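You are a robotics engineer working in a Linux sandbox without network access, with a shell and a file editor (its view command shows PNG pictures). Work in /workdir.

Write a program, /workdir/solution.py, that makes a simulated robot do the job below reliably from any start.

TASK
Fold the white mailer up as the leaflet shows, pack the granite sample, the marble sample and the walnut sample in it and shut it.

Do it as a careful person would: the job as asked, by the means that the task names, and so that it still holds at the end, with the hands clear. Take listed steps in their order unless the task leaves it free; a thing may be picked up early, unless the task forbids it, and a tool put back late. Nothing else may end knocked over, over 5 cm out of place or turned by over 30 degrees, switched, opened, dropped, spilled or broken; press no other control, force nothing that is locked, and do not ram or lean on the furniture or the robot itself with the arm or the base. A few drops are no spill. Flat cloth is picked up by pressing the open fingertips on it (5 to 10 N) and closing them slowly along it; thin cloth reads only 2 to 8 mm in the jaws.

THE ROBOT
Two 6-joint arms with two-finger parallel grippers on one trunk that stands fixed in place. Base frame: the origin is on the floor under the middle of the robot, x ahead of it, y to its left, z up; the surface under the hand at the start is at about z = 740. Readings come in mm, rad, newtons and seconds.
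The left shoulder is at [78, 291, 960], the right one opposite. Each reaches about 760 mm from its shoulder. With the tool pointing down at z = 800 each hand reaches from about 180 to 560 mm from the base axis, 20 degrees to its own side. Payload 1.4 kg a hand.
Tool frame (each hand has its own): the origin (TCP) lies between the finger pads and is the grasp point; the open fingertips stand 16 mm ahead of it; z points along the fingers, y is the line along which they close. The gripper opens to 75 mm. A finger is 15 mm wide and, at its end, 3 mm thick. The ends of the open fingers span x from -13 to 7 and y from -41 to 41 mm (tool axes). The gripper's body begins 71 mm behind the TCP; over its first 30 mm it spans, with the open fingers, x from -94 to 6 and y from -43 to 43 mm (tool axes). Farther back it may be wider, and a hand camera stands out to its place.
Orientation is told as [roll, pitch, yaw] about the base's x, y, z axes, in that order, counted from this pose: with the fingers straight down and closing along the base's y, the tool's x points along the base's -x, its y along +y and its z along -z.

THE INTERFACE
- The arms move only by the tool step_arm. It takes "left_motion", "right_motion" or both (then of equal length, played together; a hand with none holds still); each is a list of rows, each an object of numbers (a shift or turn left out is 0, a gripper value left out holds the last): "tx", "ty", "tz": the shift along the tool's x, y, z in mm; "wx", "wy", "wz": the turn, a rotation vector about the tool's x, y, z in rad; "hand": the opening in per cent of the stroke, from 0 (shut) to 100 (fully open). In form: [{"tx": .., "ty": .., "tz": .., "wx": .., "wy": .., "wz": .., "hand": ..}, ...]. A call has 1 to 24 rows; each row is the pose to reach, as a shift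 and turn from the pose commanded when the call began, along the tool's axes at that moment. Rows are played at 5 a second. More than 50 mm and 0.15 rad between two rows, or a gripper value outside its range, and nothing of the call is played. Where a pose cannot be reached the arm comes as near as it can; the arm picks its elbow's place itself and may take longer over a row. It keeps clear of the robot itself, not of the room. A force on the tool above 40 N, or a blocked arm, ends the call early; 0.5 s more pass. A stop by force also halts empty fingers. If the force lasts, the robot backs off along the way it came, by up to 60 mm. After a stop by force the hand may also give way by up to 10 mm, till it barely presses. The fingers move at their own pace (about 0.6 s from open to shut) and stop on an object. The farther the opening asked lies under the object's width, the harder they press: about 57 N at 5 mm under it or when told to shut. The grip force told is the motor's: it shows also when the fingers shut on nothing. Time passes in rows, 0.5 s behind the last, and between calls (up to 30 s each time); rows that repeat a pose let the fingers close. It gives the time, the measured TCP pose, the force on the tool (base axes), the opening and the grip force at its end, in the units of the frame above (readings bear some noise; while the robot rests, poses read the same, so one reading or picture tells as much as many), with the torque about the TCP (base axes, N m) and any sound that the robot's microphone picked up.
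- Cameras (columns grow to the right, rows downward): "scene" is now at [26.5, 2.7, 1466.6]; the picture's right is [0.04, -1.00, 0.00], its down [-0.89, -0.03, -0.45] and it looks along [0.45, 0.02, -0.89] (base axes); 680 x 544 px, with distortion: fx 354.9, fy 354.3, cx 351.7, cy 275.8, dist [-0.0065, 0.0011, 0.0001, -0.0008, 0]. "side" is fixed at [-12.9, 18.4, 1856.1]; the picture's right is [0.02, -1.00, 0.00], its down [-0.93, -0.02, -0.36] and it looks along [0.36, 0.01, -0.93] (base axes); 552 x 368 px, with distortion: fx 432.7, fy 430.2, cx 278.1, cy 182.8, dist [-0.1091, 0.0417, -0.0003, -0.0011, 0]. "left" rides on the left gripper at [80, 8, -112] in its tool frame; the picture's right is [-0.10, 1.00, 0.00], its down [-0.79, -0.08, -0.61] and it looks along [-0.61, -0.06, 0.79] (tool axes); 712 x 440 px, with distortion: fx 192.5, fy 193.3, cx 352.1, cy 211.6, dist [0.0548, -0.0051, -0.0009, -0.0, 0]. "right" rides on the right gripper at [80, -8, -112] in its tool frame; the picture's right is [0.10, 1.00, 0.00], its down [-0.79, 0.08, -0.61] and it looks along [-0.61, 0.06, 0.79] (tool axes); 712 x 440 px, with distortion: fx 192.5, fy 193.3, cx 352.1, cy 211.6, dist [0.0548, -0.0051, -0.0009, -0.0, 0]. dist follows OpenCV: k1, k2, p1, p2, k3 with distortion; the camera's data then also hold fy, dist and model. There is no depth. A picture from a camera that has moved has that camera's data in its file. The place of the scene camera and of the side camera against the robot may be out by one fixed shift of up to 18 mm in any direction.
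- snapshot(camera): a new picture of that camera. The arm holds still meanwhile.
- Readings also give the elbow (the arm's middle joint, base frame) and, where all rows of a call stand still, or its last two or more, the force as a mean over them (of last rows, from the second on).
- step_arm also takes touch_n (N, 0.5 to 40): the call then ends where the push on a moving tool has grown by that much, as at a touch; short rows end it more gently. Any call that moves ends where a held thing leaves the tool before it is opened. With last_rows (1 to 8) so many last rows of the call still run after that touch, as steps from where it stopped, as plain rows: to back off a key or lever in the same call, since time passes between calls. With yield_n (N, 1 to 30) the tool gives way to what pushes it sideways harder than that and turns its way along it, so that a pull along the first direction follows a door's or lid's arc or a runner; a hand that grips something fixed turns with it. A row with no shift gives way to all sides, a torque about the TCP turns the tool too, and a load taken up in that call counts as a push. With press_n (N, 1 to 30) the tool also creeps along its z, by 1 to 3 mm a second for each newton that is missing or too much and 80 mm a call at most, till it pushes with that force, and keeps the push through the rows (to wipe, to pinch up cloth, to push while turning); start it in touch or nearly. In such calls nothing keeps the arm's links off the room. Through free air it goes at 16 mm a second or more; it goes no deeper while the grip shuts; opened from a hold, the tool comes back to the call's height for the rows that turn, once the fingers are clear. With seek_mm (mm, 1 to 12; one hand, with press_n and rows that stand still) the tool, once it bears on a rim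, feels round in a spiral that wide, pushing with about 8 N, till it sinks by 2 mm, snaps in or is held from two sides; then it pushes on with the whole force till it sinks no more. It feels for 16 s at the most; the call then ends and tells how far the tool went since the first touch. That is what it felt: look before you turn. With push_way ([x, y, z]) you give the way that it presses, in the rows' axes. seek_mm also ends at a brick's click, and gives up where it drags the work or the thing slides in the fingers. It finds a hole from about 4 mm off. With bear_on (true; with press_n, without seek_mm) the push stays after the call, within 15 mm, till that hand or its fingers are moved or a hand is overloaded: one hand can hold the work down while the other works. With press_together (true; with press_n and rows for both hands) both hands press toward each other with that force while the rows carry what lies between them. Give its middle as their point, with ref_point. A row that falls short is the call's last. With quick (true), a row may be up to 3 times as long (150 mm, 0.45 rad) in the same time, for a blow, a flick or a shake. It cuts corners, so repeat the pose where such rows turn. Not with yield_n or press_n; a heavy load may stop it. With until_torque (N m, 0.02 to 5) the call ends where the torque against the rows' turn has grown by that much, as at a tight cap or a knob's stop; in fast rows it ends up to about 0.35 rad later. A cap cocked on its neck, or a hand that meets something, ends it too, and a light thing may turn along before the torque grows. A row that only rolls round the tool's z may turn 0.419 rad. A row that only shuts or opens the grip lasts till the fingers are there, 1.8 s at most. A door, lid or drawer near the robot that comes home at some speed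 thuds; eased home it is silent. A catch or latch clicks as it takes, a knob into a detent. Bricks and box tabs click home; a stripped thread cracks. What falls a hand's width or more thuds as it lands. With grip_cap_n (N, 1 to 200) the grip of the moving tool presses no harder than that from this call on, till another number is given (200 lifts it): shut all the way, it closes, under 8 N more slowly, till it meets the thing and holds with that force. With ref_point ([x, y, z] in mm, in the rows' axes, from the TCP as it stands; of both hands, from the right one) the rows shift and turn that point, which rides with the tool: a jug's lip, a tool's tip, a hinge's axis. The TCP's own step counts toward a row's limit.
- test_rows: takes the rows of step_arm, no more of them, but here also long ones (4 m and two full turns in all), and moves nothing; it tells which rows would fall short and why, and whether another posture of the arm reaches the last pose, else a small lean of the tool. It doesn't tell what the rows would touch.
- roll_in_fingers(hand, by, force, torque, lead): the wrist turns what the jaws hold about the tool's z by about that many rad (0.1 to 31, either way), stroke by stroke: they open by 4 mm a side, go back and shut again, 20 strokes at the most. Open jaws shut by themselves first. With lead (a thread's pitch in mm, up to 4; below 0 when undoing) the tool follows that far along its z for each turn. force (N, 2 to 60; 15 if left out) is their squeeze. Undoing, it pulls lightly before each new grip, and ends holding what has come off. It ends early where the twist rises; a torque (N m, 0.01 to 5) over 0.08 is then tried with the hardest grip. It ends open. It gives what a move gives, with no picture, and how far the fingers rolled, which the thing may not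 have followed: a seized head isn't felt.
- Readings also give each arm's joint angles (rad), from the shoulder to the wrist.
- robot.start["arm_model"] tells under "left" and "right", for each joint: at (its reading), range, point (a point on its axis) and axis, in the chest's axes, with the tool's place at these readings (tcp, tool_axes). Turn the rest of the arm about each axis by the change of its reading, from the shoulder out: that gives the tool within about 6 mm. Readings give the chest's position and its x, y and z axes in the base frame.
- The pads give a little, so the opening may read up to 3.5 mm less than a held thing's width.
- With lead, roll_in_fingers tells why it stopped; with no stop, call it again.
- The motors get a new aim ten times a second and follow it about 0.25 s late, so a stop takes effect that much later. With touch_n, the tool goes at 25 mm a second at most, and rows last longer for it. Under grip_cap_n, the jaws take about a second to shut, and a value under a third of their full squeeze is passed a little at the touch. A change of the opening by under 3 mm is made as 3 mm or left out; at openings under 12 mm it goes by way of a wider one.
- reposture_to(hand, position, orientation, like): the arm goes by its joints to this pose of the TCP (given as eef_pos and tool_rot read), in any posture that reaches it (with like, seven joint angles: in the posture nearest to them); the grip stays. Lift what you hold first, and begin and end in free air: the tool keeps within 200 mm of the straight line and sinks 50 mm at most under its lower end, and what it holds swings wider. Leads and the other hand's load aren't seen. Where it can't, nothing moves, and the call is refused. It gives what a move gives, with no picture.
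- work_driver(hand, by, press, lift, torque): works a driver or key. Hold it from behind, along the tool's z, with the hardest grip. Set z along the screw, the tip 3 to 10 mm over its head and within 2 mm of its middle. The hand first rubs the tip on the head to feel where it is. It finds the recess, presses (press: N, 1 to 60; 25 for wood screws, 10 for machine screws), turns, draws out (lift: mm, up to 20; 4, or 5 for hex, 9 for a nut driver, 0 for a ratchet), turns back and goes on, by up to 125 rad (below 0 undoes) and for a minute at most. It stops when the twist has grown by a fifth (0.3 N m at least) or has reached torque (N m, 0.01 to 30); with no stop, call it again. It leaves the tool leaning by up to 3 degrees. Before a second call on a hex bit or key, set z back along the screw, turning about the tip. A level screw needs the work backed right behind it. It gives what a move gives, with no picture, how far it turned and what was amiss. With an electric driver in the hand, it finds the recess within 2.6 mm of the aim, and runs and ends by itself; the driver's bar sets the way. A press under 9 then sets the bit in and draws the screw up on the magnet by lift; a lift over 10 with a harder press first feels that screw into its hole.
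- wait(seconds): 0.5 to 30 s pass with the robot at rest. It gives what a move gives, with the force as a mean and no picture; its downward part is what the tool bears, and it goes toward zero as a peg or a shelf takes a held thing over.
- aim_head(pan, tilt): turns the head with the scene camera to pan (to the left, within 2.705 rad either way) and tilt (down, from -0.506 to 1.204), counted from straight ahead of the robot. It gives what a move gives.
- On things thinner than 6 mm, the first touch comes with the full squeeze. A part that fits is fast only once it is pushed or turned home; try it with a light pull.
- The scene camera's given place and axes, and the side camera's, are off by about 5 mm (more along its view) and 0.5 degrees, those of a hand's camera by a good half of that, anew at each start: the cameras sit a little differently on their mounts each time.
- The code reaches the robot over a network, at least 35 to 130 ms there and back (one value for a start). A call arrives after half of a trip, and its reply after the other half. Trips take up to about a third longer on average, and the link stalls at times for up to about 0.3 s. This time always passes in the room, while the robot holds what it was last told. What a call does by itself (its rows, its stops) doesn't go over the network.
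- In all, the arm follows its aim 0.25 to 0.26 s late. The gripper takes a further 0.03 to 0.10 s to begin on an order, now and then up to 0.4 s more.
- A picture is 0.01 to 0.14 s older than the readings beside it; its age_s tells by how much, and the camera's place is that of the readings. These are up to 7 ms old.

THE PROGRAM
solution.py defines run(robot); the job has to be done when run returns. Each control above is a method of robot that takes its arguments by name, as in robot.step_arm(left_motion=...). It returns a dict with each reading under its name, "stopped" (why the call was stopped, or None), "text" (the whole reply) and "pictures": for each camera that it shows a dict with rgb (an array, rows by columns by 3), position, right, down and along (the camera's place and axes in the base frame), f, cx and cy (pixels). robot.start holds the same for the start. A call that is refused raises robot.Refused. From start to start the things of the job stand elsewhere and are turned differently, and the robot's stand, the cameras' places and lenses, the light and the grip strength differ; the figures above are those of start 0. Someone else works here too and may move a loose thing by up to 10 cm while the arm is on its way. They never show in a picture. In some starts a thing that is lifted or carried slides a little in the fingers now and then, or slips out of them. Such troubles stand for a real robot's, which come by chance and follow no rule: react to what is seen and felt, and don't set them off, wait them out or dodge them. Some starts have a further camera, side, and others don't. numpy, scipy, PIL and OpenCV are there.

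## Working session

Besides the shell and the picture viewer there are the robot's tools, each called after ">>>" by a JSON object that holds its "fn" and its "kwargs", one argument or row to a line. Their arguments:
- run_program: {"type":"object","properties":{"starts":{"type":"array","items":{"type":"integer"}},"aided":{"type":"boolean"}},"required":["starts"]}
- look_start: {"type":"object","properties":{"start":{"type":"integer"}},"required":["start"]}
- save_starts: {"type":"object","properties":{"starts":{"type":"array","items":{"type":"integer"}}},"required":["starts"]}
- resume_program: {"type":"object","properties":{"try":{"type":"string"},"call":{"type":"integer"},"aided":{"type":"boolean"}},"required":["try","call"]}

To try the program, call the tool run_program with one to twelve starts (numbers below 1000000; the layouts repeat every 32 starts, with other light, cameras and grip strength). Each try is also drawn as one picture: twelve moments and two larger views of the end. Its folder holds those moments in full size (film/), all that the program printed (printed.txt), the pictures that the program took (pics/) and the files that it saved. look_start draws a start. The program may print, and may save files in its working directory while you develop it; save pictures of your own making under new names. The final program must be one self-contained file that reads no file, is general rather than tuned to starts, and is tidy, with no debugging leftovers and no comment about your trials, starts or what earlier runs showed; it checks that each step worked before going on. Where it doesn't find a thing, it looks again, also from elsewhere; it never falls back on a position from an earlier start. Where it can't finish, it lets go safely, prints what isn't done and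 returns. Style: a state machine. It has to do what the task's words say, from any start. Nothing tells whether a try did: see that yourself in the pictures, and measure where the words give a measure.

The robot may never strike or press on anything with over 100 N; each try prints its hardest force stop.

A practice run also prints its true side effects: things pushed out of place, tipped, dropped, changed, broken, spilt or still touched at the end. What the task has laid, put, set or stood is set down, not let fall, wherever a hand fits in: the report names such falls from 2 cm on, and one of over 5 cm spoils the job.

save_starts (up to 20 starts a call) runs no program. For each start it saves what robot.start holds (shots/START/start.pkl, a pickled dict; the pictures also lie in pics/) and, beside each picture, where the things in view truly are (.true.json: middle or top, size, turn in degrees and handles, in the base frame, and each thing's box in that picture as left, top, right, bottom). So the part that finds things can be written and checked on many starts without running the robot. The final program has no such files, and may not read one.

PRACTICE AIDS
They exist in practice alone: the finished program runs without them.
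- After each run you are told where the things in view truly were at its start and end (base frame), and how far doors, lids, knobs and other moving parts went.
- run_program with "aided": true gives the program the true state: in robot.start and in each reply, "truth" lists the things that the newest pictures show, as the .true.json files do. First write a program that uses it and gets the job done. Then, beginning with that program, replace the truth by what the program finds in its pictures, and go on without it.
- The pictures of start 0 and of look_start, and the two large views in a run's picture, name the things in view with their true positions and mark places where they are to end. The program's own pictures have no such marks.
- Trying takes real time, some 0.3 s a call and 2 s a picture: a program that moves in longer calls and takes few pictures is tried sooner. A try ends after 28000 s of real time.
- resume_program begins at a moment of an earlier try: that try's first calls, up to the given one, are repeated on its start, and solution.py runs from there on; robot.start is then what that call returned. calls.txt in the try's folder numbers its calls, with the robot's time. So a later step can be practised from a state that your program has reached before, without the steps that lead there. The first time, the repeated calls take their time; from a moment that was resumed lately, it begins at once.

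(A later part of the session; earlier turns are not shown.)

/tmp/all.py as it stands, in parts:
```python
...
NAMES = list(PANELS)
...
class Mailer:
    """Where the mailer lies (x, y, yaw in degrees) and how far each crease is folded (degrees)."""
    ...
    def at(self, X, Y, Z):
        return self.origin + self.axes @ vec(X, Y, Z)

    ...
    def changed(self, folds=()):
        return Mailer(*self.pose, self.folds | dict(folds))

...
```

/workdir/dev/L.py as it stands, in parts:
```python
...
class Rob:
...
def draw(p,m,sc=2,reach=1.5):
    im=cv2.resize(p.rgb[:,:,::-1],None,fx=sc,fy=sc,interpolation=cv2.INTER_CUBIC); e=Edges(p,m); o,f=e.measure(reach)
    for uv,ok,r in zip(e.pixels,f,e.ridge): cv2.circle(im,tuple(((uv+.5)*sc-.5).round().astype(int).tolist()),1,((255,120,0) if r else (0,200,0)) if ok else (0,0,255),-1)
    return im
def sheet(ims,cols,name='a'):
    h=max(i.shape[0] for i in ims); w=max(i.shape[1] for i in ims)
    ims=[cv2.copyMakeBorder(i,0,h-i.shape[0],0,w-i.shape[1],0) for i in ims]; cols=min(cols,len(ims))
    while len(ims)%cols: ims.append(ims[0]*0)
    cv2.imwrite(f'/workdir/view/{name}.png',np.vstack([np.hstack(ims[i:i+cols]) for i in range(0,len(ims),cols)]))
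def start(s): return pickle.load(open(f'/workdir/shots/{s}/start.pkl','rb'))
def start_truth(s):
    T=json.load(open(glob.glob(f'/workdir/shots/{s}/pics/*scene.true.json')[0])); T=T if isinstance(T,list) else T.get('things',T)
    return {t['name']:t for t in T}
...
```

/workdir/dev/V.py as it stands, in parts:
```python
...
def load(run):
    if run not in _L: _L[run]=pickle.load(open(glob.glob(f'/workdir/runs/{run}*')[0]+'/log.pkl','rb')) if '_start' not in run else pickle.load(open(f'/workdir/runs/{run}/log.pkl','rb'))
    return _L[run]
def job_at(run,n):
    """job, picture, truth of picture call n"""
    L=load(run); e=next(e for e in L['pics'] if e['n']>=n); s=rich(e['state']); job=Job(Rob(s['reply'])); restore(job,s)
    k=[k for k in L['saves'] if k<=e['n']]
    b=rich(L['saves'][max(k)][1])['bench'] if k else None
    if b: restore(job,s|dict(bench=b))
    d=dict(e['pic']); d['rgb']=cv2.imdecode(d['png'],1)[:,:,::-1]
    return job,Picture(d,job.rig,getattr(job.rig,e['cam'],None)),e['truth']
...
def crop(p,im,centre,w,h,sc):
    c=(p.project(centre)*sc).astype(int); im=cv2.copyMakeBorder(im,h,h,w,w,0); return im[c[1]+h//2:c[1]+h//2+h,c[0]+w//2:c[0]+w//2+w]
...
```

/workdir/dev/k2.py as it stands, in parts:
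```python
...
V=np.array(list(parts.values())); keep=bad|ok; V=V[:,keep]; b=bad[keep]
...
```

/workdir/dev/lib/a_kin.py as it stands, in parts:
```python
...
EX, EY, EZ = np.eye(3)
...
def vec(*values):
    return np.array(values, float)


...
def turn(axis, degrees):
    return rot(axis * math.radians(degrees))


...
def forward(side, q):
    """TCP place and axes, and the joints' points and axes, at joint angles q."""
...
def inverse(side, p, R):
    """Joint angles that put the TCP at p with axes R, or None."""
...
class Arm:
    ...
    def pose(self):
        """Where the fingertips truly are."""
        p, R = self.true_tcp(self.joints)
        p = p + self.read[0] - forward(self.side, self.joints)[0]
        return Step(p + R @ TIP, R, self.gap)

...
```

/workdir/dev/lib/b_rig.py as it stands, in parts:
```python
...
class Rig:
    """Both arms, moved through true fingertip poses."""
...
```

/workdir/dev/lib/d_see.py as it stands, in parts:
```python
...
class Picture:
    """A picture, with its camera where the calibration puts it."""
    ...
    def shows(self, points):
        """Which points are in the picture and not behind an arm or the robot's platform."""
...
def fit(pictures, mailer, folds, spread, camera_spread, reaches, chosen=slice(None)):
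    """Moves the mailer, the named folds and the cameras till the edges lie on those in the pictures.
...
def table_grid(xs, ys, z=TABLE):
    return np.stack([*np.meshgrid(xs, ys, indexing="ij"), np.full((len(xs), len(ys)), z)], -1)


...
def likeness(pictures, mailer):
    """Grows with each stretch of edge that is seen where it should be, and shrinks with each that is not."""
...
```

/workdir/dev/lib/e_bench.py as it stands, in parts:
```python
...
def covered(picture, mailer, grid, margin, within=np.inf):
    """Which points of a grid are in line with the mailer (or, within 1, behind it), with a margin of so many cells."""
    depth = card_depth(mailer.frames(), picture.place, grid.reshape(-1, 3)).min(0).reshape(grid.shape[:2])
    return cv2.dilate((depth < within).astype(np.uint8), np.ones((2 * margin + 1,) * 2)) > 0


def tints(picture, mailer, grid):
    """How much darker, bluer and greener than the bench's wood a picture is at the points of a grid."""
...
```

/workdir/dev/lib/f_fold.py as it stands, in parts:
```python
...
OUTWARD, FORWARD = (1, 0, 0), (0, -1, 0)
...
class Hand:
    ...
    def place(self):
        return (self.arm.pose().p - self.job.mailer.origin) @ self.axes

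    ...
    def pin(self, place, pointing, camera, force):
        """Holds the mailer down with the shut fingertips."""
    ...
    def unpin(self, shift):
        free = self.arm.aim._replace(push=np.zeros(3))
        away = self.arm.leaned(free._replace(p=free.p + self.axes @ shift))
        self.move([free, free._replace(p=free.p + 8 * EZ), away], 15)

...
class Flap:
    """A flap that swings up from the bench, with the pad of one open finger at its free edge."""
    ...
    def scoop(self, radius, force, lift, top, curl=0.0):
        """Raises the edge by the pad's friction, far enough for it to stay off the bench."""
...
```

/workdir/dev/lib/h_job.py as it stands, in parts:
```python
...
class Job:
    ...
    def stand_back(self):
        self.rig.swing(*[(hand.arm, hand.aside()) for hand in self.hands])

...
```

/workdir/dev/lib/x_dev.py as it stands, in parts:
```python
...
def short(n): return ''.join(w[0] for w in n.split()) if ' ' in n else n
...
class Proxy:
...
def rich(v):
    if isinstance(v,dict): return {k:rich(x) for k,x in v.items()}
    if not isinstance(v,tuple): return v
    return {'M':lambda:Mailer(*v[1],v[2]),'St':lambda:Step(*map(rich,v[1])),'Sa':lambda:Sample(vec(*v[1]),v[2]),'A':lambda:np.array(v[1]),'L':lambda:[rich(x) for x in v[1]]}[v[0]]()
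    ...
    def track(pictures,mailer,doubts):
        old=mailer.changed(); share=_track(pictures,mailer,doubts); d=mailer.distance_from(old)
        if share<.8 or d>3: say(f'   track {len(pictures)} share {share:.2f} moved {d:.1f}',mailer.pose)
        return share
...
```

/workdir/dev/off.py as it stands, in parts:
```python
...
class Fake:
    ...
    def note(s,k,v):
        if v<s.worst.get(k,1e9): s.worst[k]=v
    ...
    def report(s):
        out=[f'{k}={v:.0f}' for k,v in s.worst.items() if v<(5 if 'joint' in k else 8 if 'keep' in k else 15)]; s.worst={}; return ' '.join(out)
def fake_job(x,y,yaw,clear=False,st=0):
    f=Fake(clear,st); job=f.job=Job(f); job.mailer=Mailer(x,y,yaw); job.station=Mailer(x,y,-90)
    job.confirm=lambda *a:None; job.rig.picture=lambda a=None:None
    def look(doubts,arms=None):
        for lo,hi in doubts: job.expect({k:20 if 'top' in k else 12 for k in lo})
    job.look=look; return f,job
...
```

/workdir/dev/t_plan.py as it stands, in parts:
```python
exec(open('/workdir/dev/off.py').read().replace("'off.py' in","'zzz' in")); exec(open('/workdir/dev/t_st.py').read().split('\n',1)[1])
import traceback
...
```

```bash
cd /workdir/dev; cut -c1-260 ../runs/052_start1/log.txt | head -50; grep -n -i "other arm" -r ../runs/052_start1/*.txt | cut -c1-400 | head -5; cat off.py
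```

```text
[0] >>> survey  t=0 real=0
[3]    track 1 share 1.00 moved 14.1 [556.  -63.5 110.8]
[6]    track 3 share 0.60 moved 9.6 [546.8 -62.7 110.6]
[6]    track 3 share 0.60 moved 4.3 [546.8 -62.8 110.6]
[6]    track 3 share 0.59 moved 14.8 [546.7 -62.1 110.6]
[6]    track 3 share 0.61 moved 13.4 [546.4 -60.7 110.7]
[6]    = [546.4 -60.7 110.7]/[558. -57. 111.] 
[6] >>> calibrate  t=6 real=12
[31]    = [560.5 -58.5 110.7]/[558. -57. 111.] 
[31] >>> find samples  t=42 real=41
[39]    = [560.4 -58.1 110.7]/[558. -57. 111.]  gra=[399. 367.  76.]/[399. 372. 749.  73.] mar=[540. 322. 160.]/[542. 326. 749. 154.] wal=[ 530. -338.  168.]/[ 539. -361.  749.  164.]
[39] >>> clear bench  t=53 real=55
[42]    locate walnut [ 538. -372.  160.] 0.62 [ 539. -361.  749.  164.]
[44]    locate walnut [ 540. -370.  160.] 0.30 [ 539. -361.  749.  164.]
[44]    TROUBLE <run_path>.Trouble: the walnut sample is not where it was ['draw_sample 1656', 'approach 1639']
[60]    = [560.4 -58.5 110.7]/[558. -57. 111.]  gra=[399. 367.  76.]/[399. 372. 749.  73.] mar=[540. 322. 160.]/[542. 326. 749. 154.] wal=?/[ 539. -361.  749.  164.]
[60] >>> find samples 1 t=78 real=73
[68]    = [560.4 -58.5 110.7]/[558. -57. 111.]  gra=[399. 367.  76.]/[399. 372. 749.  73.] mar=[540. 322. 160.]/[542. 326. 749. 154.] wal=[ 533. -363.  164.]/[ 539. -361.  749.  164.]
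[68] >>> place mailer  t=82 real=80
[85]    track 3 share 0.16 moved 5.8 [480.5  13.9 161.6]
[85]    track 3 share 0.91 moved 3.9 [504.9  15.3 144.8]
[85]    track 3 share 0.91 moved 9.8 [505.   15.2 144.8]
[85]    track 3 share 0.91 moved 17.0 [504.9  15.3 144.8]
[85]    = [504.9  15.3 144.8]/[502.  17. 145.] 
[85] >>> place mailer 1 t=109 real=114
[101]    track 3 share 0.11 moved 5.9 [454.3  29.8 205.1]
[101]    track 3 share 0.94 moved 5.0 [474.9  34.4 177.4]
[101]    track 3 share 0.94 moved 14.4 [475.   34.4 177.4]
[101]    track 3 share 0.94 moved 12.7 [474.9  34.5 177.4]
[101]    = [474.9  34.4 177.4]/[472.  36. 177.] 
[101] >>> place mailer 2 t=136 real=146
[117]    track 3 share 0.12 moved 9.0 [453.4  28.2 223.6]
[117]    track 3 share 0.97 moved 11.4 [450.4  30.1 199.2]
[117]    track 3 share 0.97 moved 14.2 [450.3  30.1 199.2]
[117]    = [450.4  30.1 199.2]/[ 448.   32. -161.] 
[117] >>> place mailer 3 t=161 real=175
[132]    track 3 share 0.18 moved 3.1 [438.7  19.4 232.9]
[132]    track 3 share 0.97 moved 6.8 [442.8  22.  218.9]
[132]    track 3 share 0.97 moved 7.2 [442.7  22.  218.9]
[132]    track 3 share 0.97 moved 17.0 [442.7  22.  218.9]
[132]    = [442.8  22.  218.9]/[ 440.   24. -141.] 
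[132] >>> place mailer 4 t=184 real=204
[147]    track 3 share 0.23 moved 8.8 [434.7  -6.2 270.8]
[147]    track 3 share 0.88 moved 14.5 [439.8  -3.9 255.7]
[147]    track 3 share 0.88 moved 10.0 [439.8  -3.9 255.7]
[147]    track 3 share 0.88 moved 22.2 [439.8  -3.9 255.7]
[147]    = [439.8  -3.9 255.7]/[ 437.   -2. -104.] 
[147] >>> place mailer 5 t=209 real=238
[163]    track 3 share 0.87 moved 13.4 [440.5 -10.3 263.9]
[163]    = [440.5 -10.3 263.9]/[438.  -8. -96.] 
../runs/052_start1/log.txt:54:[208]    ! step_arm ['right hand out of reach, approached as far as the arm can: row 13 (row 13: the arm would meet the other arm; short by 14.0 mm and 0.035 rad)']
../runs/052_start1/log.txt:56:[211]    ! step_arm ['right hand out of reach, approached as far as the arm can: row 2 (row 2: the arm would meet the other arm; short by 14.0 mm and 0.0 rad)']
../runs/052_start1/log.txt:57:[212]    ! step_arm ['right hand out of reach, approached as far as the arm can: row 1 (row 1: the arm would meet the other arm; short by 13.0 mm and 0.0 rad)']
../runs/052_start1/log.txt:60:[233]    ! step_arm ['right hand out of reach, approached as far as the arm can: row 13 (row 13: the arm would meet the other arm; short by 19.0 mm and 0.035 rad)']
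../runs/052_start1/log.txt:62:[236]    ! step_arm ['right hand out of reach, approached as far as the arm can: row 1 (row 1: the arm would meet the other arm; short by 13.0 mm and 0.0 rad)']
# offline kinematic + clearance check: python3 dev/off.py x y yaw [clear]
exec(open('/workdir/dev/L.py').read())
from scipy.spatial import cKDTree
def cloud(g,side):
    P=[];tag=[]
    for s in range(0,72,6):
        xb=np.interp(s,[0,51,71],[-6,-50,-90]); t=np.interp(s,[0,26,71],[2,9,22])
        for x in np.linspace(xb,6,max(2,int((6-xb)/10))):
            for sg in(1,-1): P+= [(x,sg*(g/2+t),-s),(x,sg*g/2,-s)]; tag+=['tip' if s<25 else 'finger']*2
    for s in(87,102,117):
        for x in np.linspace(-94,6,8):
            for y in np.linspace(-43,43,7): P.append((x,y,-s)); tag.append('body')
    for s in range(125,220,15):
        for a in range(0,360,30): r=32 if s<160 else 42; P.append((-44+r*cosd(a),r*sind(a),-s)); tag.append('motor')
    for d in np.array(np.meshgrid(*[[-1,0,1]]*3)).reshape(3,-1).T: P.append(vec(80,8*side,-132)+d*16); tag.append('cam')
    for t in np.linspace(0,1,6): P.append(vec(-10,0,-150)*t+vec(70,8*side,-140)*(1-t)); tag.append('cam')
    return np.array(P),np.array(tag)
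GRID={}
for n,(par,cr,way,poly) in PANELS.items():
    c=np.array(poly,np.float32); lo,hi=c.min(0),c.max(0)
    g=[(x,y,1.5) for x in np.arange(lo[0],hi[0]+1,4) for y in np.arange(lo[1],hi[1]+1,4) if cv2.pointPolygonTest(c,(float(x),float(y)),False)>=0]
    GRID[n]=np.array(g+[(*p,1.5) for p in poly])
class Fake:
    Refused=RuntimeError
    def __init__(s,clear=False,st=0):
        st=start(st); s.worst={}; s.clear=clear; s.low=[]; s.trees=None,None
        s.pose={n:(vec(*st[n+'_eef_pos']),Rotation.from_euler('xyz',st[n+'_tool_rot']).as_matrix()@DOWN) for n in('left','right')}; s.gap=dict(left=75,right=75)
        s.start=s.reply(); s.rows=0; s.calls=0; s.mingap=0
    def reply(s):
        r=dict(stopped=None,text='',clock=0)
        for n,(p,R) in s.pose.items():
            q=inverse(1 if n=='left' else -1,p,R)
            r.update({n+'_eef_pos':list(p),n+'_tool_rot':list(Rotation.from_matrix(R@DOWN.T).as_euler('xyz')),n+'_joint angles':list(np.insert(q,2,0)),n+'_contact_force':[0,0,0],n+'_finger_gap':s.gap[n],n+'_finger_force':0})
        return r
    def note(s,k,v):
        if v<s.worst.get(k,1e9): s.worst[k]=v
    def check(s,moving,free):
        C={}
        for n,(p,R) in s.pose.items():
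            side=1 if n=='left' else -1; q=inverse(side,p,R); s.note(n[0]+' joint%d'%np.minimum(q-JOINT_LOW,JOINT_HIGH-q).argmin(),joint_room(q)*100); s.note(n[0]+' keepout',body_room(side,q))
            if not s.clear: continue
            pts=forward(side,q)[2]; P,tag=cloud(s.gap[n],side); P=(P+TIP)@R.T+p
            for i,j,r in((2,3,38),(3,4,42)):
                ax=unit(pts[j]-pts[i]); u=unit(cross(ax,EZ+.01)); v=cross(ax,u)
                Q=[pts[i]+(pts[j]-pts[i])*t+r*(u*cosd(b)+v*sind(b)) for t in np.linspace(0,1.1,14 if i==2 else 5) for b in range(0,360,40)]
                P=np.vstack([P,Q]); tag=np.concatenate([tag,['arm']*len(Q)])
            C[n]=P,tag; s.note(n[0]+' table',P[(tag!='tip')&(tag!='finger'),2].min()-740); s.low.append(P[P[:,2]<740+26])
        if not s.clear: return
        s.note('hands',cKDTree(C['left'][0]).query(C['right'][0])[0].min())
        box=s.job.mailer; key=str((box.pose,box.folds))
        if s.trees[0]!=key: s.trees=key,{pn:cKDTree(box.points(pn,g)) for pn,g in GRID.items()}
        for pn,T in s.trees[1].items():
            for n in moving:
                P,tag=C[n]
                if not free: P,tag=P[(tag!='tip')&(tag!='finger')],tag[(tag!='tip')&(tag!='finger')]
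                d=T.query(P,distance_upper_bound=30)[0]
                if d.min()<(12 if free else 6): s.note(f'{"SWING " if free else ""}{n[0]}.{tag[d.argmin()]}~{short(pn)}',d.min())
    def step_arm(s,**k):
        f=sys._getframe(); free=False
        while f: free|=f.f_code.co_name=='swing'; f=f.f_back
        base=dict(s.pose); N=len(k.get('left_motion') or k['right_motion']); s.rows+=N; s.calls+=1
        for i in range(N):
            for n in s.pose:
                if n+'_motion' in k:
                    r=k[n+'_motion'][i]; p,R=base[n]; s.pose[n]=p+R@[r['tx'],r['ty'],r['tz']],R@rot([r['wx'],r['wy'],r['wz']]); s.gap[n]=max(r['hand']*.75,s.mingap)
            if i%2==0 or i==N-1: s.check([n for n in s.pose if n+'_motion' in k],free)
        return s.reply()
    def wait(s,seconds): return s.reply()
    def reposture_to(s,**k): return s.reply()
    def report(s):
        out=[f'{k}={v:.0f}' for k,v in s.worst.items() if v<(5 if 'joint' in k else 8 if 'keep' in k else 15)]; s.worst={}; return ' '.join(out)
def fake_job(x,y,yaw,clear=False,st=0):
    f=Fake(clear,st); job=f.job=Job(f); job.mailer=Mailer(x,y,yaw); job.station=Mailer(x,y,-90)
    job.confirm=lambda *a:None; job.rig.picture=lambda a=None:None
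    def look(doubts,arms=None):
        for lo,hi in doubts: job.expect({k:20 if 'top' in k else 12 for k in lo})
    job.look=look; return f,job
FOLDS=['front wall','lift lid','back wall','left ears','right ears','square walls','left side','flatten wing','right side','tuck flap','left wing','right wing','shut lid']
def run_folds(x,y,yaw,clear=False):
    f,job=fake_job(x,y,yaw,clear); job.packed={k:vec(SLOTS[k],4,3) for k in SAMPLES}; job.stand_wide(); job.stand_back(); out={'start':f.report()}
    for name in FOLDS:
        try: STATES[name].act(job,0); out[name]=f.report()
        except Trouble as t:
            import traceback; out[name]='FAIL '+str(t)+str([l.split(',')[1] for l in traceback.format_exc().split('\n') if 'f_fold' in l])
            for a in job.rig.arms: a.resync()
            job.stand_back(); f.report()
    return f,out
if __name__=='__main__' and 'off.py' in sys.argv[0]:
    f,out=run_folds(*map(float,sys.argv[1:4]),len(sys.argv)>4)
    for k,v in out.items():
        if v: print(k,':',v)
    print('rows',f.rows,'calls',f.calls)
    if f.clear:
        L=f.job.mailer.local(np.vstack(f.low))
        for Y in range(-180,330,30):
            m=(L[:,1]>=Y)&(L[:,1]<Y+30)
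            if m.any(): print(Y,int(L[m,0].min()),int(L[m,0].max()),end=' | ')
```

```bash
cd /workdir/dev; sed -n 51,66p ../runs/052_start1/log.txt | cut -c1-230; cat keep.py | head -40; cat k2.py | head -40
cat > /tmp/a.py <<'E'
exec(open('/workdir/dev/V.py').read())
L=load('052_start1')
def parts(side,q):
    p,R,pts,_=forward(side,q); return dict(tcp=p,fin=p+R@[-30,0,-45],cam=p+R@[80,8*side,-112],body=p+R@[-44,0,-90],w5=pts[4],w4=pts[3],mid=(pts[2]+pts[3])/2,w6=pts[4]+45*R[:,2])
for t in L['trace']:
    n,k,r,aims=rich(t)
    if n in(207,208,211,212,233,236):
        P=[parts(s,np.delete(vec(*r[a+'_joint angles']),2)) for s,a in((1,'left'),(-1,'right'))]
        d=sorted((round(np.linalg.norm(P[0][a]-P[1][b])),a,b) for a in P[0] for b in P[1]); print(n,r['left_eef_pos'],r['right_eef_pos'],d[:7])
E
python3 /tmp/a.py
```

```text
[163] >>> refine calibration  t=231 real=264
[200]    = [439.6 -10.  263.8]/[438.  -8. -96.] 
[200] >>> front wall  t=279 real=309
[208]    ! step_arm ['right hand out of reach, approached as far as the arm can: row 13 (row 13: the arm would meet the other arm; short by 14.0 mm and 0.035 rad)']
[208]    TROUBLE <run_path>.Trouble: a move ended early: out of reach ['scoop 1059', 'engage 1047', 'swing 986']
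[211]    ! step_arm ['right hand out of reach, approached as far as the arm can: row 2 (row 2: the arm would meet the other arm; short by 14.0 mm and 0.0 rad)']
[212]    ! step_arm ['right hand out of reach, approached as far as the arm can: row 1 (row 1: the arm would meet the other arm; short by 13.0 mm and 0.0 rad)']
[224]    = [439.9  -9.9 263.8]/[438.  -8. -96.] 
[224] >>> front wall 1 t=314 real=348
[233]    ! step_arm ['right hand out of reach, approached as far as the arm can: row 13 (row 13: the arm would meet the other arm; short by 19.0 mm and 0.035 rad)']
[233]    TROUBLE <run_path>.Trouble: a move ended early: out of reach ['scoop 1059', 'engage 1047', 'swing 986']
[236]    ! step_arm ['right hand out of reach, approached as far as the arm can: row 1 (row 1: the arm would meet the other arm; short by 13.0 mm and 0.0 rad)']
[237]    ! step_arm ['right hand out of reach, approached as far as the arm can: row 1 (row 1: the arm would meet the other arm; short by 13.0 mm and 0.0 rad)']
[249]    = [440.  -10.6 263.8]/[439.  -8. -96.] 
[249] >>> front wall 2 t=353 real=385
[257]    ! step_arm ['right hand out of reach, approached as far as the arm can: row 13 (row 13: the arm would meet the other arm; short by 16.0 mm and 0.035 rad)']
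exec(open('/workdir/solution.py').read())
import collections
from scipy.optimize import minimize
D=pickle.load(open('/workdir/runs/044_start0/keep.pkl','rb'))
print(collections.Counter(re.sub(r'[-\d.]+','#',t)[:90] for *_,t in D))
bad=np.array(['body' in t for *_,t in D]); ok=np.array(['every row' in t for *_,t in D])
P=np.array([d[0] for d in D]); R=np.array([d[1] for d in D]); Q=np.array([d[2] for d in D]); J=np.array([forward(-1,q)[2] for q in Q])
parts={'tip':P+R@vec(0,0,16),'cam':P+R@vec(80,-8,-112),'back':P+R@vec(-80,0,-70),'motor':P+R@vec(-44,0,-166),'wrist':J[:,4],'j4':J[:,3],'elbow':J[:,2]}
ims=[]
for k,v in parts.items():
    im=np.full((400,500,3),255,np.uint8); f=lambda x,y:(int((200-y)*.62),int(400-(x+20)*.9))
    for x in range(0,450,50): cv2.line(im,f(x,200),f(x,-600),(200,200,200)); cv2.putText(im,str(x),f(x,200),0,.35,(0,0,0))
    for y in range(-600,200,100): cv2.line(im,f(-20,y),f(450,y),(200,200,200)); cv2.putText(im,str(y),f(-15,y),0,.35,(0,0,0))
    for p,b in zip(v,bad): cv2.circle(im,f(*p[:2]),2,(0,0,255) if b else (0,160,0),-1)
    cv2.putText(im,k,(200,20),0,.6,(0,0,0)); ims.append(im)
cv2.imwrite('/workdir/view/a.png',np.vstack([np.hstack(ims[:3]),np.hstack(ims[3:6])]))
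exec(open('/workdir/solution.py').read())
import collections
from scipy.optimize import minimize
D=pickle.load(open('/workdir/runs/044_start0/keep.pkl','rb'))
print(collections.Counter(re.sub(r'[-\d.]+','#',t)[:90] for *_,t in D))
bad=np.array(['body' in t for *_,t in D]); ok=np.array(['every row' in t for *_,t in D])
P=np.array([d[0] for d in D]); R=np.array([d[1] for d in D]); Q=np.array([d[2] for d in D]); J=np.array([forward(-1,q)[2] for q in Q])
parts={'tip':P+R@vec(0,0,0),'mid':P+R@vec(-30,0,-45),'cam':P+R@vec(80,-8,-112),'body':P+R@vec(-44,0,-90),'wrist':J[:,4],'j4':J[:,3]}
V=np.array(list(parts.values())); keep=bad|ok; V=V[:,keep]; b=bad[keep]
def marg(c):
    x0,z0=c[:2]; r=c[2:8,None]; dx=V[...,0]-x0; dz=V[...,2]-z0
    plat=np.where((dx<0)&(dz<0),np.maximum(dx,dz),np.hypot(np.maximum(dx,0),np.maximum(dz,0)))-r
    col=np.hypot(np.hypot(V[...,0]-60,V[...,1]+300),np.maximum(V[...,2]-c[8],0))-c[9:15,None]
    mast=np.hypot(V[...,0]-c[15],V[...,1])-c[16]-r
    return np.concatenate([plat,col,mast])
def loss(c,s): m=marg(c).min(0); return np.logaddexp(0,np.where(b,m,-m)/s).clip(0,6).sum()+1e-4*((c-c0)**2).sum()
best=None
for x0,z0 in((120,780),(140,900),(100,1100),(130,830)):
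    c0=vec(x0,z0,40,45,40,60,50,50,960,80,90,80,110,100,100,0,40); c=c0.copy()
    for s in(15,8,4): c=minimize(loss,c,args=(s,),method='Powell').x
    m=marg(c); e=((m.min(0)<0)!=b); print(round(loss(c,4)),e.sum(),c.round(),np.bincount(m.argmin(0)[b],minlength=18))
    if best is None or e.sum()<best[0]: best=e.sum(),c
c=best[1]; m=marg(c); e=((m.min(0)<0)!=b)
for i in np.where(e)[0][:40]: print(b[i],round(m[:,i].min()),m[:,i].argmin(),V[0,i].round(),V[2,i].round(),V[4,i].round(),Q[keep][i].round(1))
208 [458.5, -14.7, 755.2] [335.3, -53.2, 831.2] [(130, 'mid', 'w5'), (141, 'fin', 'tcp'), (141, 'mid', 'w6'), (146, 'mid', 'w4'), (150, 'tcp', 'tcp'), (151, 'body', 'fin'), (153, 'fin', 'fin')]
211 [458.4, -14.7, 755.2] [332.8, -53.7, 842.9] [(131, 'mid', 'w5'), (138, 'mid', 'w6'), (146, 'fin', 'tcp'), (151, 'mid', 'body'), (152, 'mid', 'w4'), (156, 'body', 'fin'), (156, 'body', 'tcp')]
212 [458.5, -14.7, 755.2] [332.6, -53.7, 843.1] [(131, 'mid', 'w5'), (138, 'mid', 'w6'), (146, 'fin', 'tcp'), (151, 'mid', 'body'), (153, 'mid', 'w4'), (156, 'body', 'fin'), (156, 'body', 'tcp')]
233 [456.9, -14.9, 754.4] [337.2, -55.9, 831.7] [(131, 'mid', 'w5'), (139, 'fin', 'tcp'), (141, 'mid', 'w6'), (146, 'mid', 'w4'), (148, 'body', 'fin'), (148, 'tcp', 'tcp'), (150, 'fin', 'fin')]
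236 [456.9, -14.9, 754.3] [337.3, -55.9, 831.8] [(130, 'mid', 'w5'), (139, 'fin', 'tcp'), (141, 'mid', 'w6'), (146, 'mid', 'w4'), (148, 'body', 'fin'), (148, 'tcp', 'tcp'), (151, 'fin', 'fin')]
```

```bash
cd /workdir/dev; python3 - <<'E'
p='off.py'; s=open(p).read()
s=s.replace("""        if not s.clear: return
        s.note('hands'""","""        def links(n):
            p,R=s.pose[n]; side=1 if n=='left' else -1; pts=forward(side,inverse(side,p,R))[2]; t=np.linspace(0,1,12)[:,None]
            return np.vstack([a+(b-a)*t for a,b in((pts[2],pts[3]),(pts[3],pts[4]),(pts[4],p+R@[-44,0,-120]))])
        s.note('links',cdist(links('left'),links('right')).min()-130)
        if not s.clear: return
        s.note('hands'""")
s=s.replace("""8 if 'keep' in k else 15)""","""8 if 'keep' in k else 30 if 'links' in k else 15)""")
s=s.replace("job.confirm=lambda *a:None;","job.confirm=lambda *a:None; job.clicks=Counter();")
open(p,'w').write(s)
E
for a in "440 -10 -96" "382 -10 -90" "382 -45 -88"; do echo == $a; python3 off.py $a | cut -c1-150; done
```

```text
== 440 -10 -96
front wall : links=-23
rows 2670 calls 259
== 382 -10 -90
front wall : links=6
rows 2710 calls 257
== 382 -45 -88
front wall : links=8
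rows 2713 calls 259
```

```bash
cd /workdir/dev; cat > /tmp/a.py <<'E'
exec(open('/workdir/dev/off.py').read())
def test(hp,hpt,wx,wpt):
    out=[]
    for st in((443,-10,-95),(443,-60,-95),(443,-10,-85),(382,-10,-95),(382,-60,-85)):
        f,job=fake_job(*st,True); job.stand_back(); f.report()
        try:
            job.left.pin(hp,hpt,OUTWARD,24); Flap(job.right,(wx,-61.5),(0,-1),OUTWARD,wpt).scoop(63.2,13,4,24); job.left.unpin((20,0,75))
        except Trouble as t: out.append('FAIL')
        out.append(f.report())
    print(hp,hpt,wx,wpt,'\n   ',out)
test((-15,18,3),(-.6,-.2,-1),32,None)
test((-15,18,3),(-.6,-.2,-1),32,(-.25,.19,-1))
test((-15,18,3),(-.8,-.2,-1),32,(-.2,.19,-1))
test((-25,18,3),(-.8,-.2,-1),42,(-.2,.19,-1))
test((-15,18,3),(-.9,-.2,-1),32,(-.1,.19,-1))
E
python3 /tmp/a.py
```

```text
(-15, 18, 3) (-0.6, -0.2, -1) 32 None 
    ['links=-21 hands=15', 'links=-17 hands=7', 'links=0 hands=8', 'links=-5', 'links=7 hands=11']
(-15, 18, 3) (-0.6, -0.2, -1) 32 (-0.25, 0.19, -1) 
    ['links=13 hands=15', 'links=11 hands=6', 'links=14 hands=7', 'links=18', 'links=15 hands=10']
(-15, 18, 3) (-0.8, -0.2, -1) 32 (-0.2, 0.19, -1) 
    ['links=19', 'links=18 hands=13', 'links=17 hands=8', 'links=21', 'links=19 hands=10']
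(-25, 18, 3) (-0.8, -0.2, -1) 42 (-0.2, 0.19, -1) 
    ['links=19', 'links=17 hands=12', 'links=17 hands=8', 'links=21', 'links=19 hands=10']
(-15, 18, 3) (-0.9, -0.2, -1) 32 (-0.1, 0.19, -1) 
    ['l table=12 links=14', 'l table=9 links=14 hands=13', 'l table=13 links=13 hands=9', 'links=17', 'l table=14 links=16 hands=12']
```

```bash
cd /workdir/dev; cat > /tmp/a.py <<'E'
exec(open('/workdir/dev/V.py').read())
ims=[]
for run,ns,kind in(('052_start1',(42,44),'walnut'),('052_start4',(473,475,523,560,566,580),'walnut'),('052_start4',(41,411,428),'granite'),('052_start4',(435,450,466),'marble')):
    for n in ns:
        job,p,T=job_at(run,n-1 if n in(428,466,580) else n); t=T[kind+' sample']; c=vec(*t['centre'])
        im=cv2.resize(p.rgb[:,:,::-1],None,fx=1.3,fy=1.3,interpolation=cv2.INTER_CUBIC); im=crop(p,im,c,220,200,1.3); cv2.putText(im,f'{n} {np.linalg.norm(c-p.place):.0f}',(3,14),0,.5,(0,0,255)); ims.append(im)
sheet(ims,5)
E
python3 /tmp/a.py
```

```text
(no output)
```

View /workdir/view/a.png

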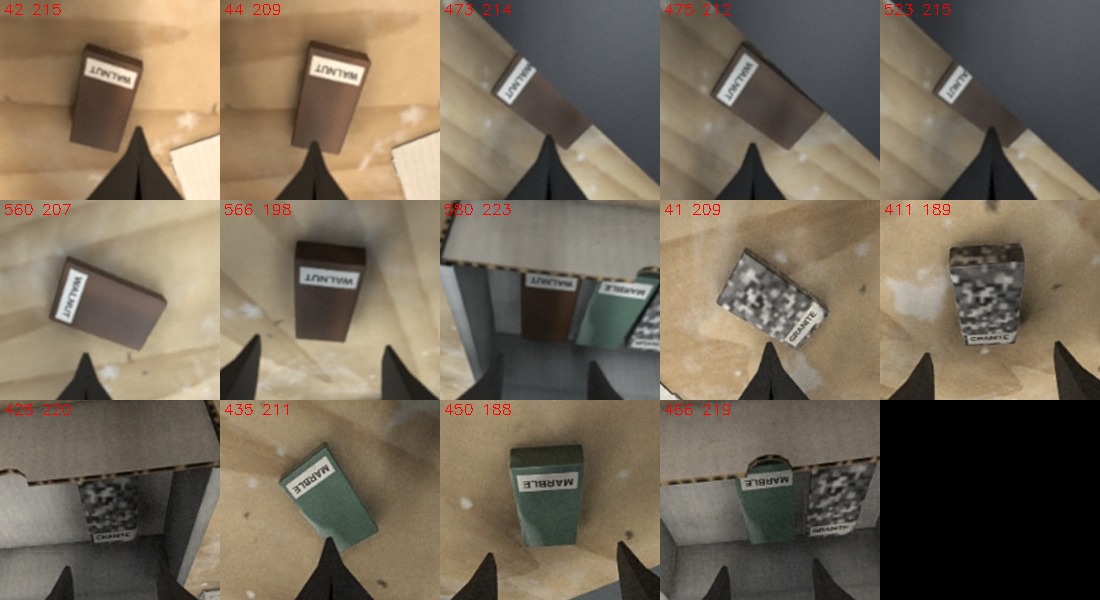

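```bash
cd /workdir/dev; cat t_pk.py | head -30; cat > /tmp/a.py <<'E'
exec(open('/workdir/dev/V.py').read())
def stats(p,m,t,tag):
    c=vec(*t['centre']); A=turn(EZ,t['yaw']+90)
    g=np.array([[c+A@vec(x,y,9) for x in np.arange(-34,35,3.)] for y in np.arange(-14,15,3.)])
    if p.shows(g).mean()<.8 or np.linalg.norm(c-p.place)>2.2*(p.place[2]-740): return
    d,b,gr=tints(p,m,g); mg=.33*b-gr
    w=table_grid(np.arange(c[0]-90,c[0]+90,3.),np.arange(c[1]-90,c[1]+90,3.)); ok=p.shows(w)&~covered(p,m,w,3)&(np.linalg.norm(w-c,axis=-1)>65)&(w[...,0]>310)
    D,B,G=tints(p,m,w); M=.33*B-G
    if ok.sum()>50: print(tag,'wal m',np.percentile(mg,[30,60]).round(2),'d',np.percentile(d,[30,60]).round(2),'| wood m',np.percentile(M[ok],[5,50,95]).round(2),'d',np.percentile(D[ok],[50,95]).round(2))
np.set_printoptions(precision=2)
for s in range(0,22):
    st=start(s); T=start_truth(s); rig=Rig(Rob(st)); c=T['white mailer']; m=Mailer(*c['centre'][:2],c['yaw'])
    if 'walnut sample' not in T: continue
    for cam in('scene','left','right'):
        stats(Picture(st['pictures'][cam],rig,getattr(rig,cam,None)),m,T['walnut sample'],f'{s} {cam[0]}')
for run,ns in(('052_start1',(42,44)),('052_start4',(560,566))):
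    for n in ns:
        job,p,T=job_at(run,n); stats(p,job.mailer,T['walnut sample'],f'{run} {n}')
E
python3 /tmp/a.py
```

```text
exec(open('/workdir/dev/L.py').read())
a=Arm('left')
for x in range(560,220,-30):
    print(x,*['%2d'%sum(end_to_grip(a,Sample(vec(x,y,740),yaw)) is None for yaw in range(0,180,15)) for y in range(480,180,-40)])
0 s wal m [0.04 0.09] d [0.24 0.59] | wood m [-0.    0.    0.01] d [-0.14 -0.  ]
0 l wal m [0.01 0.01] d [-0.15 -0.1 ] | wood m [-0.    0.    0.03] d [-0.1   1.24]
0 r wal m [0.01 0.06] d [-0.14  0.3 ] | wood m [-0.    0.01  0.01] d [-0.14  0.88]
1 s wal m [0.07 0.09] d [0.64 0.78] | wood m [-0.01 -0.    0.01] d [-0.07  0.07]
1 l wal m [0.05 0.08] d [0.72 1.02] | wood m [-0.01  0.    0.09] d [-0.04  0.92]
2 r wal m [-0.  0.] d [-0.    0.05] | wood m [-0.01  0.    0.07] d [0.03 0.79]
3 s wal m [0.   0.05] d [0.17 0.92] | wood m [-0.01 -0.01  0.01] d [-0.01  0.26]
5 s wal m [0.04 0.08] d [0.27 0.69] | wood m [-0.    0.01  0.02] d [-0.14  0.03]
5 l wal m [-0.01 -0.  ] d [-0.07 -0.05] | wood m [-0.01 -0.    0.07] d [0.06 1.3 ]
5 r wal m [0.08 0.1 ] d [0.6 0.7] | wood m [-0.01  0.    0.01] d [-0.11  0.07]
6 l wal m [0.05 0.09] d [0.66 0.76] | wood m [-0.01  0.    0.07] d [-0.01  1.28]
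7 s wal m [0.08 0.09] d [0.63 0.76] | wood m [-0.    0.    0.01] d [-0.1   0.09]
7 l wal m [0.08 0.1 ] d [0.79 0.89] | wood m [-0.01  0.    0.04] d [0.02 0.4 ]
7 r wal m [0.04 0.09] d [0.49 0.79] | wood m [-0.04 -0.01  0.  ] d [-0.07  0.14]
8 l wal m [0.01 0.01] d [-0.24 -0.21] | wood m [-0.    0.01  0.05] d [-0.22  1.04]
10 s wal m [-0.    0.05] d [0.59 0.63] | wood m [-0.02 -0.01 -0.  ] d [-0.14  0.78]
10 l wal m [0.03 0.09] d [0.34 0.71] | wood m [-0.01  0.    0.02] d [-0.01  0.19]
11 s wal m [0.08 0.08] d [0.51 0.61] | wood m [-0.01 -0.    0.  ] d [-0.25 -0.07]
11 r wal m [0.06 0.07] d [0.29 0.39] | wood m [-0.02 -0.01 -0.  ] d [-0.31 -0.17]
12 s wal m [0.07 0.08] d [0.62 0.76] | wood m [-0.01  0.    0.  ] d [0.03 0.14]
12 l wal m [0.   0.03] d [0.1  0.47] | wood m [-0.01  0.01  0.11] d [0.19 1.03]
12 r wal m [0.05 0.09] d [0.59 0.8 ] | wood m [-0.01  0.    0.01] d [0.02 0.13]
13 s wal m [0.03 0.08] d [0.36 0.6 ] | wood m [-0.    0.    0.01] d [-0.09  0.03]
13 l wal m [0.01 0.04] d [0.26 0.67] | wood m [-0.    0.    0.06] d [-0.05  0.62]
14 s wal m [0.07 0.09] d [0.6  0.68] | wood m [-0.01 -0.01 -0.  ] d [-0.05  0.03]
14 r wal m [0.   0.07] d [-0.13  0.48] | wood m [-0.    0.    0.01] d [-0.04  0.07]
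15 l wal m [-0.  0.] d [-0.09 -0.05] | wood m [-0.05 -0.01  0.07] d [-0.09  1.22]
15 r wal m [-0.01  0.  ] d [0.91 0.96] | wood m [-0.01 -0.    0.01] d [-0.1   0.98]
16 s wal m [0.08 0.09] d [0.58 0.65] | wood m [-0.    0.    0.02] d [-0.12  0.02]
16 r wal m [0.07 0.09] d [0.65 0.69] | wood m [-0.01 -0.    0.02] d [-0.11  0.13]
17 r wal m [0.07 0.1 ] d [0.63 0.76] | wood m [-0.02 -0.01  0.01] d [-0.11  0.03]
18 l wal m [0.   0.01] d [0.24 0.46] | wood m [-0.02 -0.    0.08] d [0.04 1.07]
18 r wal m [-0.01  0.01] d [-0.13  0.13] | wood m [-0.01 -0.01  0.01] d [-0.16  0.13]
19 l wal m [-0.  0.] d [0.04 0.17] | wood m [-0.02 -0.    0.1 ] d [-0.    1.25]
19 r wal m [-0.  0.] d [-0.06 -0.  ] | wood m [-0.    0.    0.01] d [-0.05  0.34]
21 r wal m [0.   0.03] d [0.03 0.2 ] | wood m [-0.02  0.    0.02] d [-0.    0.12]
052_start1 42 wal m [0.04 0.06] d [0.5  0.66] | wood m [-0.02 -0.01  0.01] d [0.  0.3]
052_start1 44 wal m [0.05 0.06] d [0.18 0.32] | wood m [-0.01  0.    0.02] d [-0.13  0.33]
052_start4 560 wal m [0.05 0.06] d [0.55 0.62] | wood m [-0.01  0.    0.01] d [0.05 0.33]
052_start4 566 wal m [0.06 0.07] d [0.84 0.99] | wood m [-0.    0.    0.02] d [0.1 0.3]
```

```bash
cd /workdir/dev; cat > /tmp/a.py <<'E'
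exec(open('/workdir/dev/V.py').read())
run='052_start4'; P=[job_at(run,n) for n in(706,707,708)]; job=P[0][0]; pics=[p for _,p,_ in P]; print([p.arm and p.arm.name for p in pics],job.mailer.pose,{short(k):round(v) for k,v in job.mailer.folds.items()})
m=job.mailer.changed({k:90 for k in NAMES[1:]})
print('share',track(pics,m,[]),m.pose,{short(k):round(v) for k,v in m.folds.items()})
m=m.changed({k:90 for k in NAMES[1:]}); fit(pics,m,[],[3,3,1],np.outer([1]*3,[1,1,1,.003,.003,.003]),(3,2))
print([(l,round(likeness(pics,m.changed({'lid':l})))) for l in range(70,96,2)])
ims=[]
for p in pics:
    s=2.2*(1 if p.arm else 2); ims.append(crop(p,draw(p,m,s),m.at(0,0,40),520,420,s))
sheet(ims,3)
E
python3 /tmp/a.py
```

```text
[None, 'left', 'right'] [394.3 -45.9 -89.4] {'floor': 0, 'front': 94, 'back': 90, 'lid': 90, 'tuck': 88, 'lfe': 90, 'lbe': 90, 'lw': 91, 'lo': 88, 'lt': 82, 'li': 92, 'rfe': 91, 'rbe': 90, 'rw': 91, 'ro': 90, 'rt': 76, 'ri': 89}
share 0.8740849194729137 [393.8 -48.7 -89. ] {'floor': 0, 'front': 87, 'back': 93, 'lid': 86, 'tuck': 89, 'lfe': 91, 'lbe': 90, 'lw': 90, 'lo': 86, 'lt': 90, 'li': 90, 'rfe': 90, 'rbe': 90, 'rw': 90, 'ro': 92, 'rt': 90, 'ri': 90}
[(70, 75), (72, 77), (74, 77), (76, 76), (78, 78), (80, 79), (82, 85), (84, 94), (86, 107), (88, 105), (90, 103), (92, 99), (94, 98)]
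```

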